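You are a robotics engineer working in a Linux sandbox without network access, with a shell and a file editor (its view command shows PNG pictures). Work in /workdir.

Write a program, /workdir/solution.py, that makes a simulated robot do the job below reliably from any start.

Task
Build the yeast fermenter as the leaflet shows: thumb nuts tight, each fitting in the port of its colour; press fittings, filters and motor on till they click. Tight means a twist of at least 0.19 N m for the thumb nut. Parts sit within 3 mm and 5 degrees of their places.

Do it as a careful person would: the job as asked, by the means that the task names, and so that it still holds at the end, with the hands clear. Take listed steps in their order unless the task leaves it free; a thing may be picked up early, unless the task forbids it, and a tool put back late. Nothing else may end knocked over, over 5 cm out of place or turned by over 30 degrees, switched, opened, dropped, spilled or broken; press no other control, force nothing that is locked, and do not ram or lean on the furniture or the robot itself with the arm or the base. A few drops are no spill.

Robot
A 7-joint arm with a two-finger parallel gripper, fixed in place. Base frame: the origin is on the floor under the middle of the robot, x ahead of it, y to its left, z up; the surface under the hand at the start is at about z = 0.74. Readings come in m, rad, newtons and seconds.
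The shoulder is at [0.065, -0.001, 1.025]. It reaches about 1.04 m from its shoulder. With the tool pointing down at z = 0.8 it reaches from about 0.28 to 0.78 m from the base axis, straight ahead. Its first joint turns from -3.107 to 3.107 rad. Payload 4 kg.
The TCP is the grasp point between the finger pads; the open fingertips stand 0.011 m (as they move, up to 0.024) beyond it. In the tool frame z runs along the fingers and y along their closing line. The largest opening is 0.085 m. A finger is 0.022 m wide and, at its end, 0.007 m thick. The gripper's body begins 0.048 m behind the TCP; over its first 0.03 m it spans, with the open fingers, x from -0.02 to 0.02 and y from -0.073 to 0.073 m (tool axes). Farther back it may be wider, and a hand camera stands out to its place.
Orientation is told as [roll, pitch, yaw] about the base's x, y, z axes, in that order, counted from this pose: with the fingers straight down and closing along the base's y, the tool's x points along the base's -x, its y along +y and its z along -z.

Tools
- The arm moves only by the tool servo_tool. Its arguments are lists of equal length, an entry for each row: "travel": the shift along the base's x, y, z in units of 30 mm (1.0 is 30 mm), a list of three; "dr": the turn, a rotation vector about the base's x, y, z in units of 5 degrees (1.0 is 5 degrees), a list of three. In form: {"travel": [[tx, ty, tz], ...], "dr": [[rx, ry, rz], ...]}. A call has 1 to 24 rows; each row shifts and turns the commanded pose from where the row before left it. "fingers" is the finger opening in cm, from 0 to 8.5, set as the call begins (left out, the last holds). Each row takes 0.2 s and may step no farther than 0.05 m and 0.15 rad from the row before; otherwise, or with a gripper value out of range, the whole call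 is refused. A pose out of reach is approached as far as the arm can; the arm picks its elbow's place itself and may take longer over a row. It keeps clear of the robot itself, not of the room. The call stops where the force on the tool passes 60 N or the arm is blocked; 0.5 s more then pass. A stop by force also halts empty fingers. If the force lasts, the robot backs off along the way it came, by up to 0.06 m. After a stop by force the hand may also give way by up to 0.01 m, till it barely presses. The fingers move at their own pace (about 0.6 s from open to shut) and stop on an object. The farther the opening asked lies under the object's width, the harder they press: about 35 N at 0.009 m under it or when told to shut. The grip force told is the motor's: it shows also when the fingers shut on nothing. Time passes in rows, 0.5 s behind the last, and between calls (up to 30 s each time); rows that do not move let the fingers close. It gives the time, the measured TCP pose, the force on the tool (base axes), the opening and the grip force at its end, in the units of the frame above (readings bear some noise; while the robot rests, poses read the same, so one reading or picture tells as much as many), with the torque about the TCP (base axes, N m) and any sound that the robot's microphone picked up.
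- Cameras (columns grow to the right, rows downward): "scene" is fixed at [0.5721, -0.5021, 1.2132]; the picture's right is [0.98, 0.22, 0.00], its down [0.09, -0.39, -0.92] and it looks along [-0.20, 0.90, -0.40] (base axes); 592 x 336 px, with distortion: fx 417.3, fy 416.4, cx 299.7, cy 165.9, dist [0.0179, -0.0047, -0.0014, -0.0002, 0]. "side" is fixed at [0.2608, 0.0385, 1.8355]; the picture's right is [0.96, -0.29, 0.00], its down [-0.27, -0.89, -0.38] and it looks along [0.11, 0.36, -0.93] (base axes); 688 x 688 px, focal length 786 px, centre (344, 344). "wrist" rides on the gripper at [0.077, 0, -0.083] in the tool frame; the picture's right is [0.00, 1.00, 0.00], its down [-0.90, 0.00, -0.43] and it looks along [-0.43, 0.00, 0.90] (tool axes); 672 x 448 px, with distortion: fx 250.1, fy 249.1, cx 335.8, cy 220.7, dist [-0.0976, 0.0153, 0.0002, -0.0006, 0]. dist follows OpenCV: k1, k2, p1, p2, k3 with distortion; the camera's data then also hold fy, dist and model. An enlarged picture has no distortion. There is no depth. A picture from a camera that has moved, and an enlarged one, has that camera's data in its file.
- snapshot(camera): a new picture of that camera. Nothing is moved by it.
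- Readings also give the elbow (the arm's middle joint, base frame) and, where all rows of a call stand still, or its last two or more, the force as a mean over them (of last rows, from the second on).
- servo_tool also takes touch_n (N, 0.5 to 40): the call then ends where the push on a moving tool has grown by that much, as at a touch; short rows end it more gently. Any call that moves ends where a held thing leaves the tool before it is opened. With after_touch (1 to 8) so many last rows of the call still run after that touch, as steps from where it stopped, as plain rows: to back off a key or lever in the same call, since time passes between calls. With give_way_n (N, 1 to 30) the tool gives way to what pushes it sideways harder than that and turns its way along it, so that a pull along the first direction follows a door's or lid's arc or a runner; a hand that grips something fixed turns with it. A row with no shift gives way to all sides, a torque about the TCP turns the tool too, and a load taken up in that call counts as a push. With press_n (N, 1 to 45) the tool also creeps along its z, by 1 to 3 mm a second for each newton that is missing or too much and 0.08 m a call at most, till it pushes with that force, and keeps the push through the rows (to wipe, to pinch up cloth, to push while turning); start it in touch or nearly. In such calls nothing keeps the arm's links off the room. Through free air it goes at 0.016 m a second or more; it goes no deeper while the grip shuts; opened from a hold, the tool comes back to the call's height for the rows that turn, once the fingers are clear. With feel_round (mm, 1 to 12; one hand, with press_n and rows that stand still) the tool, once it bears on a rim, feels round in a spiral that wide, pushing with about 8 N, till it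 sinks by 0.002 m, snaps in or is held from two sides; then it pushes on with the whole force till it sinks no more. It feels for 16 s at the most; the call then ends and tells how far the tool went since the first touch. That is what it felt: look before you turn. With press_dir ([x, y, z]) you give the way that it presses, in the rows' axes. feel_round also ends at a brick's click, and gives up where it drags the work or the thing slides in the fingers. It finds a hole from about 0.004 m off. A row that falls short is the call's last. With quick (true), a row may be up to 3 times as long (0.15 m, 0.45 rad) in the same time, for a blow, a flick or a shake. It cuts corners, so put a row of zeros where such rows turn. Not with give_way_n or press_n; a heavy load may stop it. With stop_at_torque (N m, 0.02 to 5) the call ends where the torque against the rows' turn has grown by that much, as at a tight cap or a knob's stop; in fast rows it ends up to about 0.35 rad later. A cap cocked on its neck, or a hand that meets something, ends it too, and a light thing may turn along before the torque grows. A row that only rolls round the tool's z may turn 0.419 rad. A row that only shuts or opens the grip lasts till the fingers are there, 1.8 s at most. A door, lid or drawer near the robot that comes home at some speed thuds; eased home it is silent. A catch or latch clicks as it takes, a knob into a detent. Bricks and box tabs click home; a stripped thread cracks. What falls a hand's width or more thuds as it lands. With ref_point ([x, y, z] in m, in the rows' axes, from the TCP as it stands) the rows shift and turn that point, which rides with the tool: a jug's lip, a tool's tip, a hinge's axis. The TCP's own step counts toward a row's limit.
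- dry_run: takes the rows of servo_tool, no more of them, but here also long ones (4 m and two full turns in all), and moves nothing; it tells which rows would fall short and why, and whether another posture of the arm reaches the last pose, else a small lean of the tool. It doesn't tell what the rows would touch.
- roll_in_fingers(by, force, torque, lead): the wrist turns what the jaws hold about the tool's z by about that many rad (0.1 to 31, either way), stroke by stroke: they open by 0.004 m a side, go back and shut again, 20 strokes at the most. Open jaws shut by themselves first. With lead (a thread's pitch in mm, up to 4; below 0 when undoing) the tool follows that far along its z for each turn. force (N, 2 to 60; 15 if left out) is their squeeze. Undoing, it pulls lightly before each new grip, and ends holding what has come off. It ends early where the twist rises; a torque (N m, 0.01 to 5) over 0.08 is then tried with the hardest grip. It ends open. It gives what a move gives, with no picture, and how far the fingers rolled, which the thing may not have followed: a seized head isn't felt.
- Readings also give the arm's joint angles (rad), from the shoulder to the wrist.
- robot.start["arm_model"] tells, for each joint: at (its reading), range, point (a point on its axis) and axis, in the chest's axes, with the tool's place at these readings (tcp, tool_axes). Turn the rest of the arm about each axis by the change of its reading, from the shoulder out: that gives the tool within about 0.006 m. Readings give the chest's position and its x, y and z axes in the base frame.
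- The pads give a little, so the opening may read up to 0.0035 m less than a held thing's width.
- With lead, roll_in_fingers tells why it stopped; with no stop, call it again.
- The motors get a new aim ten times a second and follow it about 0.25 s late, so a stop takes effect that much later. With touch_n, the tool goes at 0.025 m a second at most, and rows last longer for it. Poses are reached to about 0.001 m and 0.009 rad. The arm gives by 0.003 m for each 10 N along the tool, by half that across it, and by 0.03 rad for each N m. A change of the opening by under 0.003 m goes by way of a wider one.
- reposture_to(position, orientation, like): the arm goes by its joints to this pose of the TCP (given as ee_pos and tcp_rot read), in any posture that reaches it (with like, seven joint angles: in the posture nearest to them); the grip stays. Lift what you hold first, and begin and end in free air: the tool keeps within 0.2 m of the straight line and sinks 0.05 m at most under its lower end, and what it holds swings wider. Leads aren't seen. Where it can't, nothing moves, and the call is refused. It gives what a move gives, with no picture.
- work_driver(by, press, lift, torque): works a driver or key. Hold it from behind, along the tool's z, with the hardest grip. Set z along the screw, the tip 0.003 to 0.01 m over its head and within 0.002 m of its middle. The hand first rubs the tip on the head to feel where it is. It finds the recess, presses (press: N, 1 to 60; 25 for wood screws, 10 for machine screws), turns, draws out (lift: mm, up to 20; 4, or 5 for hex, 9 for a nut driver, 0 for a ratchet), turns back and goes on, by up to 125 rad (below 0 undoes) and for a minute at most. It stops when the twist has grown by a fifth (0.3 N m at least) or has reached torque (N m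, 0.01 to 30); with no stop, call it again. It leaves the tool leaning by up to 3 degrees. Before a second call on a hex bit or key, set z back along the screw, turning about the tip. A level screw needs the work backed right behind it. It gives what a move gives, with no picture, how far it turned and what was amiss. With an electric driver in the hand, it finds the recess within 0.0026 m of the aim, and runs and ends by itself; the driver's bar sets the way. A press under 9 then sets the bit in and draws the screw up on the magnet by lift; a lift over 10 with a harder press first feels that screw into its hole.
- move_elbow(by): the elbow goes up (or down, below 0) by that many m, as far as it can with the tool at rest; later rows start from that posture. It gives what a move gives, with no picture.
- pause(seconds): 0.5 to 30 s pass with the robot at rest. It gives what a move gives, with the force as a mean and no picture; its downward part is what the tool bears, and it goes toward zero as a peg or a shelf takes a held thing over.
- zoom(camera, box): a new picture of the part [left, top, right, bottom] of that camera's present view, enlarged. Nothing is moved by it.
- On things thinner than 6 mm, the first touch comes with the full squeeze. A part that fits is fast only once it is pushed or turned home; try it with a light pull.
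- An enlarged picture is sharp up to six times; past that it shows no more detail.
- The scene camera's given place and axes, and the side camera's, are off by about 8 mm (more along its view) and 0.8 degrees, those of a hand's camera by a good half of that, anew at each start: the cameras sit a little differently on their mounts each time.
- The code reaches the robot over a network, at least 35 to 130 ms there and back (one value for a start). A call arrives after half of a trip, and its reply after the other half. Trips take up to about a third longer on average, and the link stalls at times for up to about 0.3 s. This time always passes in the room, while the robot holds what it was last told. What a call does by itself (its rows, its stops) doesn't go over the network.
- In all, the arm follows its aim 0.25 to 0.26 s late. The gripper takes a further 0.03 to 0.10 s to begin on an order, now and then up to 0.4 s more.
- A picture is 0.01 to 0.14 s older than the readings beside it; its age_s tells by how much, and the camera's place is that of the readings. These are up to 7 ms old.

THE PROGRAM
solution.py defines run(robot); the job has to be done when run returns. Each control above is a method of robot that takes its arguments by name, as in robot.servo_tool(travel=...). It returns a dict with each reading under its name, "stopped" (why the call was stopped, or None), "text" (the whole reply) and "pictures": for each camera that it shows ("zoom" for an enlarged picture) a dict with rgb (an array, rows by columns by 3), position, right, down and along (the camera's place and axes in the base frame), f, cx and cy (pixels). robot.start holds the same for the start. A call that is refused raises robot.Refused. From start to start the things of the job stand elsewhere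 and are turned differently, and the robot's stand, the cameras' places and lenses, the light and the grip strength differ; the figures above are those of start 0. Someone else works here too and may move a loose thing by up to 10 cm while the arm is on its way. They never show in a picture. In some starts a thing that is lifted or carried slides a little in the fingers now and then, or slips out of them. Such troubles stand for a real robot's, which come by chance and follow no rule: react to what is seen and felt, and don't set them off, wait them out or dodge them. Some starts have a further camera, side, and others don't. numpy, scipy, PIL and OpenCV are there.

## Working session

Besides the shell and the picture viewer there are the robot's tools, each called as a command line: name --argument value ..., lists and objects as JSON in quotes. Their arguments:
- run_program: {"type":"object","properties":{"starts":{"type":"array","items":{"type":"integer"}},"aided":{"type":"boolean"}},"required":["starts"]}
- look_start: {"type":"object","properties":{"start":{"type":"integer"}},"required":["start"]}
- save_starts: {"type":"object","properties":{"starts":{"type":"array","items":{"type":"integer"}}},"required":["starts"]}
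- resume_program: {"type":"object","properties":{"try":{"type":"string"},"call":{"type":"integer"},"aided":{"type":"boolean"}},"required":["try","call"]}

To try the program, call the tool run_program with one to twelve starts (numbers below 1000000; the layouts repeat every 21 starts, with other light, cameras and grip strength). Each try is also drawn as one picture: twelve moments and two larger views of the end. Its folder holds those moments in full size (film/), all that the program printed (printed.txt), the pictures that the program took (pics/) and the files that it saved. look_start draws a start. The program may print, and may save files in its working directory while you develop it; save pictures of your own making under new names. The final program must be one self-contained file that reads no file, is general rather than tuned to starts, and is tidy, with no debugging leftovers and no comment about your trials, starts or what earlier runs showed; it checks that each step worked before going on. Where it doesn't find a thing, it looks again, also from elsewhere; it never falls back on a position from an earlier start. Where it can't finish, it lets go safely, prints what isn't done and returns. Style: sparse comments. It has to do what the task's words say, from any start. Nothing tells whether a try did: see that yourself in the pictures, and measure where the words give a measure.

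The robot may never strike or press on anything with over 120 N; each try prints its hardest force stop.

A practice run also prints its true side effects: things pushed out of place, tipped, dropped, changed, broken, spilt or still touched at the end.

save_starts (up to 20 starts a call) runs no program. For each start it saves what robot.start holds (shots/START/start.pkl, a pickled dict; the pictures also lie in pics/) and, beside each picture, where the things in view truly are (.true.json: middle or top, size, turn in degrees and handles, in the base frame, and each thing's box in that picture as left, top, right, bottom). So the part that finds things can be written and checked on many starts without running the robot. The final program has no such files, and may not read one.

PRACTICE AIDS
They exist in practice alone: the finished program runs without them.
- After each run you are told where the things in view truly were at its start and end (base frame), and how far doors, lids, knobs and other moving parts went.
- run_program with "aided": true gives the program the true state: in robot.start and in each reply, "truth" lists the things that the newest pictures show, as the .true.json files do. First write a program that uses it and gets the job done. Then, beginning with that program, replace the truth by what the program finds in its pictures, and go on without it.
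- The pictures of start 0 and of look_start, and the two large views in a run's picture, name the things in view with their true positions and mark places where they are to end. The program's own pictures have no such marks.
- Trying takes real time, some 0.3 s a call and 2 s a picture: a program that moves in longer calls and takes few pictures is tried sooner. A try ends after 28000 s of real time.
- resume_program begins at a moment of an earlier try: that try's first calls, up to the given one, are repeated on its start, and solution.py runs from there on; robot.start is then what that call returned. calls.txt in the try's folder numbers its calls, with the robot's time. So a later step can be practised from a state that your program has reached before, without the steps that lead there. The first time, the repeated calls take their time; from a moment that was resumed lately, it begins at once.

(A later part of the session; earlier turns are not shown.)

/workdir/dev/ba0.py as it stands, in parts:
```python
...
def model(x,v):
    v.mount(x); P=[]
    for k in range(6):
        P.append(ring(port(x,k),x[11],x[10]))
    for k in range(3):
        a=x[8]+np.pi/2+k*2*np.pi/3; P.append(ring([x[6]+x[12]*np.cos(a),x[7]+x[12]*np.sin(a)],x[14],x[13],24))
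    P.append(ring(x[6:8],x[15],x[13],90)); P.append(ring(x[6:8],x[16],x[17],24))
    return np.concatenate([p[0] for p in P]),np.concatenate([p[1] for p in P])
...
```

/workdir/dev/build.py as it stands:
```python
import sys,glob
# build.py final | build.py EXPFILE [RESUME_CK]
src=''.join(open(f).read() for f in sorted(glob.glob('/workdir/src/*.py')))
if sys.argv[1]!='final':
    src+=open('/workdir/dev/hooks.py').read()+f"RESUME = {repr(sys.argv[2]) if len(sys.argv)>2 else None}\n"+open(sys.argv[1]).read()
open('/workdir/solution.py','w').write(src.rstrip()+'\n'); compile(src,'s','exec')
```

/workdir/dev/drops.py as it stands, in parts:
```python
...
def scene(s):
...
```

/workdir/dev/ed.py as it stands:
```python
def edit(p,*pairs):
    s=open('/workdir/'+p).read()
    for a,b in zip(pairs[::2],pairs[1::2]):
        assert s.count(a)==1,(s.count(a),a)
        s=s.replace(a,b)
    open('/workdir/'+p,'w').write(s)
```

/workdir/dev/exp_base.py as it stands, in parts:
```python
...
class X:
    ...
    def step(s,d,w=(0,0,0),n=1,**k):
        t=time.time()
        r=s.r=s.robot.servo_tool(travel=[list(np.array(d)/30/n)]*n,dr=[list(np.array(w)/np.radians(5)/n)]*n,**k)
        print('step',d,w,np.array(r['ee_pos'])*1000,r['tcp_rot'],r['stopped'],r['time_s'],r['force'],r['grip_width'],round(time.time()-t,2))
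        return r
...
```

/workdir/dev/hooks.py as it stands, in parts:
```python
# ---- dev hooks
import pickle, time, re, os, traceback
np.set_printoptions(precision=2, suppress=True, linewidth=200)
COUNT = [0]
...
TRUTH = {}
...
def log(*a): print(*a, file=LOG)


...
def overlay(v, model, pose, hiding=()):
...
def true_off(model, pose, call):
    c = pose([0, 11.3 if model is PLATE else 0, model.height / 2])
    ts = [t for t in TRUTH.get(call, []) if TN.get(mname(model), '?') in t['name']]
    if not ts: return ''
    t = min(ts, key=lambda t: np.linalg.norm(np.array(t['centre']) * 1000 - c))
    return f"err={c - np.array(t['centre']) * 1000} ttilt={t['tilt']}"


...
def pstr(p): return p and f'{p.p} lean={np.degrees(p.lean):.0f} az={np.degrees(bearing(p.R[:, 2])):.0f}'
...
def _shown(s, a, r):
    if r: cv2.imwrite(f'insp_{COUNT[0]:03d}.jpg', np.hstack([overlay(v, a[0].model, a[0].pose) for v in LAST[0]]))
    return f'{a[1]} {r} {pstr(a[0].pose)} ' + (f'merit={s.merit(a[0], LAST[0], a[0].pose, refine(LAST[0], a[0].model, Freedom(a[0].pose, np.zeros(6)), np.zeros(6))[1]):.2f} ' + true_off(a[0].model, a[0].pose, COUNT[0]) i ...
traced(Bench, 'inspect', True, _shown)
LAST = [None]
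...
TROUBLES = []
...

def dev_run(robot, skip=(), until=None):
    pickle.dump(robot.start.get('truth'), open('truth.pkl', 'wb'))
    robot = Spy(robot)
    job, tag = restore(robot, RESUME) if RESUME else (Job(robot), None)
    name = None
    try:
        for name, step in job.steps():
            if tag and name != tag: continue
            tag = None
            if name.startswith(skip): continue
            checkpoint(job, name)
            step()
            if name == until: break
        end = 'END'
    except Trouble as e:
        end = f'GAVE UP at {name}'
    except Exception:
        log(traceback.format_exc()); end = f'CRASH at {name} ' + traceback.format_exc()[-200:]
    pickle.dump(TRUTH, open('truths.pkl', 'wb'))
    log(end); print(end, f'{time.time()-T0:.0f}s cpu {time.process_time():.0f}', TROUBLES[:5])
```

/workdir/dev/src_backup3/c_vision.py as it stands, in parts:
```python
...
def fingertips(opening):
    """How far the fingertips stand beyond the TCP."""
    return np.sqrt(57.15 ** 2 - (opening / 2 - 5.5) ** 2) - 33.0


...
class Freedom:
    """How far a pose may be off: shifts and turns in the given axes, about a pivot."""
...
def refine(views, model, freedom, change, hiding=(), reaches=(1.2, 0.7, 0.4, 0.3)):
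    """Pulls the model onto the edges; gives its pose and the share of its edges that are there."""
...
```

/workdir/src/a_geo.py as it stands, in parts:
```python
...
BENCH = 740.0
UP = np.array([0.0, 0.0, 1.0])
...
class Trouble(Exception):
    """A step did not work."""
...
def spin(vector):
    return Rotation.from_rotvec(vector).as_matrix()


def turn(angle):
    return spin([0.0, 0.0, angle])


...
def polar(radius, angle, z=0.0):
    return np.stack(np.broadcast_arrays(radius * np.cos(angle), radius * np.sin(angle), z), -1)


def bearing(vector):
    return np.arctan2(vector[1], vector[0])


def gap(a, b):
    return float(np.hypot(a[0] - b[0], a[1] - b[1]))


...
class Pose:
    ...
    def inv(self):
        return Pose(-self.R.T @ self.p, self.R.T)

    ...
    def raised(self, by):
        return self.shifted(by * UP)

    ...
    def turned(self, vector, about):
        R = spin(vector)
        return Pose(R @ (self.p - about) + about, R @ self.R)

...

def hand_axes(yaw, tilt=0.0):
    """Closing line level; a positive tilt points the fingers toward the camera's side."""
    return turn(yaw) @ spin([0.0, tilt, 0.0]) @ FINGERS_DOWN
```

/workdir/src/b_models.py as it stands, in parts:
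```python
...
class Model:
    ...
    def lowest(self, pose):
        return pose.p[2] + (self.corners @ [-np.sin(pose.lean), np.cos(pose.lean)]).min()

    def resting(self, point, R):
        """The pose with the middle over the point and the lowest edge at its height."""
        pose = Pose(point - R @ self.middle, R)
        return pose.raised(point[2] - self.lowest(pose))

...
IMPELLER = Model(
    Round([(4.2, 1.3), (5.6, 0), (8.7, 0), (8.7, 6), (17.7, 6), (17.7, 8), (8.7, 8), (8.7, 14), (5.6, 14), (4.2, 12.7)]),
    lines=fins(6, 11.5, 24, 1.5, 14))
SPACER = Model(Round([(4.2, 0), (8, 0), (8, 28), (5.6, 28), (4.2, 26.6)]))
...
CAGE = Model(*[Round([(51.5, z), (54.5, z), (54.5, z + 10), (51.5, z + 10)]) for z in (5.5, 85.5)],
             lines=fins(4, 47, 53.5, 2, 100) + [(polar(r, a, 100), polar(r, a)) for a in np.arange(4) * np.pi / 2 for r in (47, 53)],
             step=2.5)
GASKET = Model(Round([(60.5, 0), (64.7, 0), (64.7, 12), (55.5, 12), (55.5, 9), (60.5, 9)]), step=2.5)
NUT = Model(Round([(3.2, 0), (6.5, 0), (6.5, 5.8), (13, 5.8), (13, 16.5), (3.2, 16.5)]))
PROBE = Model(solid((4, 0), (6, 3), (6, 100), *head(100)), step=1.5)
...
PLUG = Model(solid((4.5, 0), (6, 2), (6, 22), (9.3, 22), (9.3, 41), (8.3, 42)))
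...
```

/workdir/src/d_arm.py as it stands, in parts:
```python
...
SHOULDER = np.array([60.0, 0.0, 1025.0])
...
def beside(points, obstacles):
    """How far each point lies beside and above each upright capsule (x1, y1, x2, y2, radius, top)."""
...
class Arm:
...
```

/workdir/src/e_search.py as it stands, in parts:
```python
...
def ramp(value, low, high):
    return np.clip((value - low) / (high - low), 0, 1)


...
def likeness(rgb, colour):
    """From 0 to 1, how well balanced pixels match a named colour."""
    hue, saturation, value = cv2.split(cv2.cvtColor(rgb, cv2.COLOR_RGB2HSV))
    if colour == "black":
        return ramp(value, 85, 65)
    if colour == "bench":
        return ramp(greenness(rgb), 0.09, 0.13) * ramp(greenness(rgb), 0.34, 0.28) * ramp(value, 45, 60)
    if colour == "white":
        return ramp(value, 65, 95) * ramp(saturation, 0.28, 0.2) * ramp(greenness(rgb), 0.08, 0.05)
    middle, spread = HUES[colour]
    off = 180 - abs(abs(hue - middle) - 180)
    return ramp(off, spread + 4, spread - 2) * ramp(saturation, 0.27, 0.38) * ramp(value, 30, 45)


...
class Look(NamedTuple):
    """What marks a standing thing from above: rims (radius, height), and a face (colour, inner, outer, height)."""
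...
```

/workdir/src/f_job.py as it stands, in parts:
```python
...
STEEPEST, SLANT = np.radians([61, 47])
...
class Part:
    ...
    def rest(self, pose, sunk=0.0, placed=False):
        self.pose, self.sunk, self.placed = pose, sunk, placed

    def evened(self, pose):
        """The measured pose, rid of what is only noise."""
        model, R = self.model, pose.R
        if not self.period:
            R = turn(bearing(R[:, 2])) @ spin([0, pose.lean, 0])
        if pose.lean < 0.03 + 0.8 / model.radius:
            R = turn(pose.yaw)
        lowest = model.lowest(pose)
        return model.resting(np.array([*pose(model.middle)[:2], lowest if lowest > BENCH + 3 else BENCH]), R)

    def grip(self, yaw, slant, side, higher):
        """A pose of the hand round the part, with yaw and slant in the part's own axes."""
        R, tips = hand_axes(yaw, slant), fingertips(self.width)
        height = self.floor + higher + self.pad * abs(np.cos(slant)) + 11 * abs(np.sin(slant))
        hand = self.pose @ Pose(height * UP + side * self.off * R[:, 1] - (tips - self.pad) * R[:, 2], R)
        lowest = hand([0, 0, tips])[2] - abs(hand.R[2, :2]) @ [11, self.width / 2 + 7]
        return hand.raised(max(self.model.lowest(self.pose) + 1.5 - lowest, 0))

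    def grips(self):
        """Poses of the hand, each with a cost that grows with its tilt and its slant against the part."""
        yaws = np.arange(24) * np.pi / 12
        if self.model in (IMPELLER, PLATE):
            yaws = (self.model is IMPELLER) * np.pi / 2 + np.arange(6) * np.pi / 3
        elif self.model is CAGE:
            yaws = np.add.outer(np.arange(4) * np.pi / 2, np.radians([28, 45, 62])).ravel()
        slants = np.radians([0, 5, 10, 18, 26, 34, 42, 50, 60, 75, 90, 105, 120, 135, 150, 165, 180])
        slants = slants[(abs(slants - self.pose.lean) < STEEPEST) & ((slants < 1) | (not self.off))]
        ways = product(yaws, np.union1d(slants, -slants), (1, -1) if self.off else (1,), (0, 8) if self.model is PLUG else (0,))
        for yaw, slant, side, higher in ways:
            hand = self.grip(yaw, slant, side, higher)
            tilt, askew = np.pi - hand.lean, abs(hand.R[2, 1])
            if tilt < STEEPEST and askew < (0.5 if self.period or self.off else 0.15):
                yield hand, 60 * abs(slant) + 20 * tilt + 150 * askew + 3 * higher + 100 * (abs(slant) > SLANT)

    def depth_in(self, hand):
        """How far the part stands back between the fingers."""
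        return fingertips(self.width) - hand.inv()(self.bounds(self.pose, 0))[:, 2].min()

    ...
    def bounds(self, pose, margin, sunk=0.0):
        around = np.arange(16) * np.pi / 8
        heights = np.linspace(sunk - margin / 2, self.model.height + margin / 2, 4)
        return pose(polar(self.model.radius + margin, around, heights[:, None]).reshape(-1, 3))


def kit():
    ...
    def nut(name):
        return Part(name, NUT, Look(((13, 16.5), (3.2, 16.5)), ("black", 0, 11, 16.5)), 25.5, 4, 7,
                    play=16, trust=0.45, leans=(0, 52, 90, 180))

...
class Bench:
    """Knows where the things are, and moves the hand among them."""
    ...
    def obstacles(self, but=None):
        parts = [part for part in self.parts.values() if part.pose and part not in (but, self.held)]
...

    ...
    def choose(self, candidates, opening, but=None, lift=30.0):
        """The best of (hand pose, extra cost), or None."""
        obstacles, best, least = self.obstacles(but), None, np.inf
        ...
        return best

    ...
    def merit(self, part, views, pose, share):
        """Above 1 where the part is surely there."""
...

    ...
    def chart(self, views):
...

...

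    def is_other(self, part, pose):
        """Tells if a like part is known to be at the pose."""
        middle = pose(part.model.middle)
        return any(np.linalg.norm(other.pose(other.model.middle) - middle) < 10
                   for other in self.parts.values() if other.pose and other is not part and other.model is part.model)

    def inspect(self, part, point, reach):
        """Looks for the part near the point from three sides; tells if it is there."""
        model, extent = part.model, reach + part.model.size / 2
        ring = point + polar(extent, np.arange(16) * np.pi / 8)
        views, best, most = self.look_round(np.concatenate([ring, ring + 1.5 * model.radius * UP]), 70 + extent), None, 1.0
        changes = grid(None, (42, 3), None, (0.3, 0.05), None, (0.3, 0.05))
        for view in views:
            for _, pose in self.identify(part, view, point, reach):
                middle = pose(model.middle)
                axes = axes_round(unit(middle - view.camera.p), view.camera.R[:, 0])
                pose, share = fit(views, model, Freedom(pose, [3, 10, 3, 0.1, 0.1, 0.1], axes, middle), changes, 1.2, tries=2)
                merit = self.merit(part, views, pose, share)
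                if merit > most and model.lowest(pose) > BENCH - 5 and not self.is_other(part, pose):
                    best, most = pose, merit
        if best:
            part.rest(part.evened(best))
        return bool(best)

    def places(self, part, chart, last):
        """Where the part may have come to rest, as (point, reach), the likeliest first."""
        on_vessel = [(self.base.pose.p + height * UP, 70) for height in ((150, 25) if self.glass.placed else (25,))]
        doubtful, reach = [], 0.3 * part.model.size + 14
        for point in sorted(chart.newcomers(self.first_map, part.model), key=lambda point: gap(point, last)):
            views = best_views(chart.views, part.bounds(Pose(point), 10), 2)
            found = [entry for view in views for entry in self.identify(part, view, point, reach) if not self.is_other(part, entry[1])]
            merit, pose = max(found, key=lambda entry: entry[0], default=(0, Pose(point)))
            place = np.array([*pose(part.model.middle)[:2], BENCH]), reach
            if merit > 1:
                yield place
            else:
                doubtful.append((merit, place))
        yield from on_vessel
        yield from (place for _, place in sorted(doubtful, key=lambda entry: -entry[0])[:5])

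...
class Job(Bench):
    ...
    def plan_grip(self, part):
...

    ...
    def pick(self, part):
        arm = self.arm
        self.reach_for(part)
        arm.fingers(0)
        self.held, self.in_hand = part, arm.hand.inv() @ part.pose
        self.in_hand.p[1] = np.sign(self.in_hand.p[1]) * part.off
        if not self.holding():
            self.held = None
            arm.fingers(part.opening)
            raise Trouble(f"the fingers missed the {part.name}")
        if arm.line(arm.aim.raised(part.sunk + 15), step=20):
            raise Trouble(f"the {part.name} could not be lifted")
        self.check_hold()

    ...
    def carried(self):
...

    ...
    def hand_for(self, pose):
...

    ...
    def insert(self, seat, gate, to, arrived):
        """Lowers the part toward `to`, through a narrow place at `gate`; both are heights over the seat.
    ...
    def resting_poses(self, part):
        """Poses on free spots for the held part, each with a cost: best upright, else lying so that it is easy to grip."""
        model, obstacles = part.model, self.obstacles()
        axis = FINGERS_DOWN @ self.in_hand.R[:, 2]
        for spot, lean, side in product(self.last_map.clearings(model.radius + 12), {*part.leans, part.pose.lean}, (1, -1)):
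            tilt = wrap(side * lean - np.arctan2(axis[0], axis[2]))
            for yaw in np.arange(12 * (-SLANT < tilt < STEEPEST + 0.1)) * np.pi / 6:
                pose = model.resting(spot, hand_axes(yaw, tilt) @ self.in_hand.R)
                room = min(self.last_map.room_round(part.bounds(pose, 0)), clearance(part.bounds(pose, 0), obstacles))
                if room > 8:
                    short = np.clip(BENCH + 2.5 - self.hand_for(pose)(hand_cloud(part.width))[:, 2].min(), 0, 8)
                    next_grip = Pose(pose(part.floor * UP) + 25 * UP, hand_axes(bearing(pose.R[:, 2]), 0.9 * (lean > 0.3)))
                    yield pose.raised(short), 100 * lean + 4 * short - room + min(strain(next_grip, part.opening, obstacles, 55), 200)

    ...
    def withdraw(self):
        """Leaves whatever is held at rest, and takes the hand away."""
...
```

```bash
cd /workdir; cat > dev/t2.py <<'E'
exec(open('/workdir/dev/ed.py').read())
edit('src/b_models.py','(6.5, 0), (6.5, 5.8), (13, 5.8), (13, 16.5), (3.2, 16.5)','(7, 0), (7, 6), (13, 6), (13, 17), (3.2, 17)')
edit('src/e_search.py','return ramp(value, 85, 65)','return ramp(value, 90, 70) * ramp(value * saturation, 26, 16)')
s=open('src/f_job.py').read()
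i=s.index('    def is_other('); j=s.index('    def inspect(')
s=s[:i]+'''    def is_free(self, part, pose):
        """Tells if the part could lie at the pose, in view of the other things."""
        side, above = beside(part.bounds(pose, -0.3 * part.model.radius), self.obstacles(part))
        return part.model.lowest(pose) > BENCH - 5 and ((side < 0) & (above < 0)).any(1).mean() < 0.4

'''+s[j:]
open('src/f_job.py','w').write(s)
edit('src/f_job.py','Look(((13, 16.5), (3.2, 16.5)), ("black", 0, 11, 16.5))','Look(((13, 17), (3.2, 17)), ("black", 0, 11, 17))',
'if merit > most and model.lowest(pose) > BENCH - 5 and not self.is_other(part, pose):','if merit > most and self.is_free(part, pose):',
'if not self.is_other(part, entry[1])]','if self.is_free(part, entry[1])]',
'70 + extent), None, 1.0','70 + extent), None, 1.1')
edit('dev/hooks.py',"""    return f'{a[1]} {r} {pstr(a[0].pose)} ' + (f'merit={s.merit(a[0], LAST[0], a[0].pose, refine(LAST[0], a[0].model, Freedom(a[0].pose, np.zeros(6)), np.zeros(6))[1]):.2f} ' + true_off(a[0].model, a[0].pose, COUNT[0]) if r else '')
""","""    m, pose, share = max(MERITS, key=lambda e: e[0], default=(0, None, 0)); MERITS.clear()
    if pose and not r: cv2.imwrite(f'nope_{COUNT[0]:03d}.jpg', np.hstack([overlay(v, a[0].model, pose) for v in LAST[0]]))
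    pose = a[0].pose if r else pose
    return f'@{COUNT[0]} {a[1][:2].round()} {r} merit={m:.2f}/{share:.2f} {pstr(pose)} ' + (true_off(a[0].model, pose, COUNT[0]) if pose else '')
MERITS = []
_merit = Bench.merit
def _m(self, part, views, pose, share):
    m = _merit(self, part, views, pose, share)
    if sys._getframe(1).f_code.co_name == 'inspect': MERITS.append((m, pose, share))
    return m
Bench.merit = _m
""","import pickle, time, re, os, traceback","import pickle, time, re, os, sys, traceback",
"def dev_run(robot, skip=(), until=None):","def dev_run(robot, skip=(), until=None, go_on=()):",
"""            step()
            if name == until: break
""","""            try: step()
            except Trouble:
                if not name.endswith(go_on): raise
                log('FAILED', name); TROUBLES.insert(0, 'FAILED ' + name); job.withdraw()
            if name == until: break
""",
"    pickle.dump(TRUTH, open('truths.pkl', 'wb'))\n    log(end)","    with suppress(Exception): job.withdraw()\n    pickle.dump(TRUTH, open('truths.pkl', 'wb'))\n    log(end)",
"TROUBLES[:5])","[t for t in TROUBLES if 'left the tool' not in t][:4])")
E
python3 dev/t2.py; cat > dev/exp13.py <<'E'
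def forced(robot, names, p, limit=900):
    """Lets a part fall once, somewhere on its first carry."""
    rng = np.random.default_rng(int(abs(robot.start['ee_pos'][0] * 1e5)) + SEED)
    todo = {n for n in names if rng.random() < p}
    log('WILL DROP', todo)
    armed, began = [None], [0]
    follow, bring, install, insp = Arm.follow, Job.bring, Job.install, Bench.inspect
    def new_bring(self, *a):
        if self.held.name in todo: todo.discard(self.held.name); armed[0] = self
        return bring(self, *a)
    def new_follow(self, poses, opening=None, **k):
        job = armed[0]
        if job is None or len(poses) < 6: return follow(self, poses, opening, **k)
        armed[0] = None
        n = int(rng.integers(1, len(poses) - 3))
        if r := follow(self, poses[:n]): return r
        log('DROP', job.held.name, f'{n}/{len(poses)}', job.carried.p - BENCH * UP, f'to base {gap(job.carried.p, job.base.pose.p):.0f}')
        follow(self, [self.aim] * 3, job.held.opening + 6)
        follow(self, [self.aim.raised(20), self.aim.raised(40)] + [self.aim.raised(40)] * 2)
        follow(self, [self.aim], 0)
        return 'the held thing left the tool (forced)'
    def new_install(self, *a):
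        began[0] = time.time()
        return install(self, *a)
    def new_inspect(self, *a):
        if time.time() - began[0] > limit: raise Trouble('dev time limit')
        return insp(self, *a)
    search = Bench.search
    def new_search(self, *a):
        if time.time() - began[0] > limit: raise Trouble('dev time limit')
        return search(self, *a)
    Arm.follow, Job.bring, Job.install, Bench.inspect, Bench.search = new_follow, new_bring, new_install, new_inspect, new_search
    return rng
SEED = 0
EARLY = ['shaft', 'lower impeller', 'spacer', 'upper impeller', 'cage', 'gasket', 'head plate', 'nut 1', 'nut 2', 'nut 3']
LATE = ['yellow probe', 'green probe', 'red probe', 'plug', 'condenser', 'sparger', 'orange filter', 'blue filter', 'motor']
def run(robot):
    early = int(abs(robot.start['ee_pos'][1] * 1e4)) % 2
    forced(robot, EARLY if early else LATE, 0.6, 700)
    dev_run(robot, skip=('tight',), until='nut 3' if early else None, go_on=('impeller', 'spacer', 'cage', 'gasket', '1', '2', '3', 'probe', 'plug', 'condenser', 'sparger', 'filter', 'shaft'))
E
python3 dev/build.py dev/exp13.py; python3 - <<'E'
import pickle,glob
for s in range(21):
    try: print(s,int(abs(pickle.load(open(f'/workdir/shots/{s}/start.pkl','rb'))['ee_pos'][1]*1e4))%2,end='; ')
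    except Exception as e: pass
E
cat > dev/t4.py <<'E'
# offline smoke test of planning code
exec(open('/workdir/dev/drops.py').read())
b,first,after,tr=scene(4)
b.__class__=Job; b.middle=b.base.pose.p+polar(20,bearing(b.base.pose.p-SHOULDER)); b.first_map=None; b.chart(first)
homes={n:(p.pose,p.sunk) for n,p in b.parts.items()}
for n,p in b.parts.items():
    if n=='base': continue
    t=time.time(); g=b.plan_grip(p); print(n,f'tilt={180-np.degrees(g.lean):.0f} depth={p.depth_in(g):.0f} tipz={g([0,0,fingertips(p.width)])[2]-p.pose.p[2]:.1f}/{p.floor} {time.time()-t:.1f}s',end='; ')
print()
for n,lean in (('shaft',92),('nut 1',180),('nut 1',90),('nut 1',52),('plug',180),('red probe',88),('spacer',90),('orange filter',139),('cage',90),('motor',90)):
    p=b.parts[n]; out=[]
    for az in (0,90,180,270):
        p.rest(p.model.resting(np.array([260.,560,BENCH]) if n=='cage' else np.array([470.,-90,BENCH]),turn(np.radians(az))@spin([0,np.radians(lean),0]))); chain=[]
        for _ in range(4):
            try: g=b.plan_grip(p)
            except Trouble: chain.append('X'); break
            b.held,b.in_hand=p,g.inv()@p.pose; sl=180-np.degrees(b.in_hand.lean); chain.append(f'{sl:.0f}')
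            if sl<47: break
            t=time.time(); h=b.choose([(b.hand_for(q),c) for q,c in b.resting_poses(p)],p.opening,lift=20)
            if h is None: chain.append('noplace'); break
            p.rest(p.evened(h@b.in_hand)); chain.append(f'L{np.degrees(p.pose.lean):.0f}({time.time()-t:.0f}s)'); b.held=None
        b.held=None; out.append('>'.join(chain))
    print(n,lean,out); p.rest(*homes[n])
E
python3 dev/t4.py
```

```text
0 0; 1 1; 2 1; 3 1; 4 0; 5 0; 6 0; 7 0; 8 0; 9 1; 10 0; 11 1; 12 1; 13 0; 14 0; 15 1; 16 1; 17 0; 18 1; 19 1; 20 1; head plate tilt=0 depth=17 tipz=12.0/12 0.0s; gasket tilt=0 depth=5 tipz=6.5/6.5 0.1s; cage tilt=0 depth=14 tipz=86.0/86 0.0s; glass tilt=0 depth=25 tipz=95.0/95 0.1s; motor tilt=18 depth=36 tipz=51.4/48 0.1s; yellow probe tilt=10 depth=28 tipz=107.9/106 0.1s; green probe tilt=5 depth=28 tipz=107.0/106 0.1s; red probe tilt=0 depth=28 tipz=106.0/106 0.1s; sparger tilt=18 depth=37 tipz=119.4/116 0.1s; orange filter tilt=0 depth=32 tipz=11.0/11 0.1s; blue filter tilt=0 depth=32 tipz=11.0/11 0.1s; lower impeller tilt=0 depth=11 tipz=2.5/2.5 0.0s; upper impeller tilt=0 depth=12 tipz=2.5/2.5 0.0s; plug tilt=10 depth=9 tipz=34.9/25 0.7s; spacer tilt=0 depth=23 tipz=5.0/5 0.1s; condenser tilt=0 depth=38 tipz=46.0/46 0.1s; shaft tilt=0 depth=30 tipz=105.0/105 0.1s; nut 1 tilt=0 depth=13 tipz=4.0/4 0.1s; nut 2 tilt=0 depth=13 tipz=4.0/4 0.1s; nut 3 tilt=0 depth=13 tipz=4.0/4 0.1s; 
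shaft 92 ['90>L92(1s)>42', '42', '75>L92(0s)>42', '34']
nut 1 180 ['120>L90(1s)>42', '120>L90(1s)>42', '120>L90(1s)>42', '120>L90(1s)>42']
nut 1 90 ['60>L0(2s)>0', '34', '60>L52(1s)>5', '34']
nut 1 52 ['18', '0', '26', '0']
plug 180 ['120>L90(1s)>42', '120>L90(1s)>42', '120>L90(1s)>42', '120>L90(1s)>42']
red probe 88 ['75>L88(0s)>42', '42', '75>L88(0s)>75>L88(0s)>75>L88(0s)>75>L88(0s)', '34']
spacer 90 ['60>L0(2s)>0', '34', '60>L90(1s)>42', '34']
orange filter 139 ['105>L90(1s)>42', '90>L90(1s)>34', '120>L90(1s)>34', '90>L90(1s)>34']
cage 90 ['X', 'X', '34', '34']
motor 90 ['75>L90(1s)>34', '34', '75>L90(1s)>42', '34']
```

```bash
cd /workdir; cat > dev/t2.py <<'E'
exec(open('/workdir/dev/ed.py').read())
edit('src/f_job.py',
'''    def grip(self, yaw, slant, side, higher):''','''    def alike(self):
        """Its pose and, if it has fallen over and both its ends are the same, that pose end for end."""
        ends = (0, np.pi) if self.model in (CAGE, SPACER, IMPELLER) and self.pose.lean > 0.5 else (0,)
        return [self.pose.turned(end * self.pose.R[:, 1], self.pose(self.model.middle)) for end in ends]

    def grip(self, pose, yaw, slant, side=1, higher=0.0):''',
'hand = self.pose @ Pose(height * UP','hand = pose @ Pose(height * UP',
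'max(self.model.lowest(self.pose) + 1.5','max(self.model.lowest(pose) + 1.5',
'''        slants = slants[(abs(slants - self.pose.lean) < STEEPEST) & ((slants < 1) | (not self.off))]
        ways = product(yaws, np.union1d(slants, -slants), (1, -1) if self.off else (1,), (0, 8) if self.model is PLUG else (0,))
        for yaw, slant, side, higher in ways:
            hand = self.grip(yaw, slant, side, higher)
''','''        slants = np.union1d(slants, -slants)
        sides, shifts = (1, -1) if self.off else (1,), (0, 8) if self.model is PLUG else (0,)
        for pose, slant, yaw, side, higher in product(self.alike(), slants, yaws, sides, shifts):
            if abs(abs(slant) - pose.lean) > STEEPEST or (self.off and abs(slant) > 1):
                continue
            hand = self.grip(pose, yaw, slant, side, higher)
''',
'''        self.held, self.in_hand = part, arm.hand.inv() @ part.pose
''','''        part.pose = min(part.alike(), key=lambda pose: pose.R[:, 2] @ arm.hand.R[:, 2])
        self.held, self.in_hand = part, arm.hand.inv() @ part.pose
''',
'''                    next_grip = Pose(pose(part.floor * UP) + 25 * UP, hand_axes(bearing(pose.R[:, 2]), 0.9 * (lean > 0.3)))
''','''                    next_grip = part.grip(Pose(pose.p, leaning(pose)), 0, -min(lean, np.radians(42)))
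''',
'''            R = turn(bearing(R[:, 2])) @ spin([0, pose.lean, 0])
''','''            R = leaning(pose)
''')
edit('src/a_geo.py','''def hand_axes(''','''def leaning(pose):
    """Axes with the same z as the pose, and a level y."""
    return turn(bearing(pose.R[:, 2])) @ spin([0.0, pose.lean, 0.0])


def hand_axes(''')
edit('dev/t4.py','b.held,b.in_hand=p,','p.pose=min(p.alike(),key=lambda q:q.R[:,2]@g.R[:,2]); b.held,b.in_hand=p,')
E
python3 dev/t2.py; python3 dev/t4.py | tail -10
```

```text
shaft 92 ['90>L92(1s)>42', '42', '75>L92(0s)>34', '34']
nut 1 180 ['120>L90(1s)>34', '120>L90(1s)>34', '120>L90(1s)>34', '120>L90(1s)>34']
nut 1 90 ['60>L0(2s)>0', '34', '60>L52(1s)>5', '34']
nut 1 52 ['18', '0', '26', '0']
plug 180 ['120>L90(1s)>34', '120>L90(1s)>34', '120>L90(1s)>34', '120>L90(1s)>34']
red probe 88 ['75>L88(0s)>34', '42', '75>L88(0s)>42', '34']
spacer 90 ['60>L0(2s)>0', '34', '60>L0(2s)>0', '34']
orange filter 139 ['105>L90(1s)>34', '90>L90(1s)>34', '120>L90(1s)>34', '90>L90(2s)>34']
cage 90 ['34', '34', '34', '34']
motor 90 ['75>L90(1s)>34', '34', '75>L90(1s)>34', '34']
```

```bash
cd /workdir
python3 dev/build.py dev/exp13.py; python3 -m pyflakes solution.py 2>/dev/null | head
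```

```text
(no output)
```

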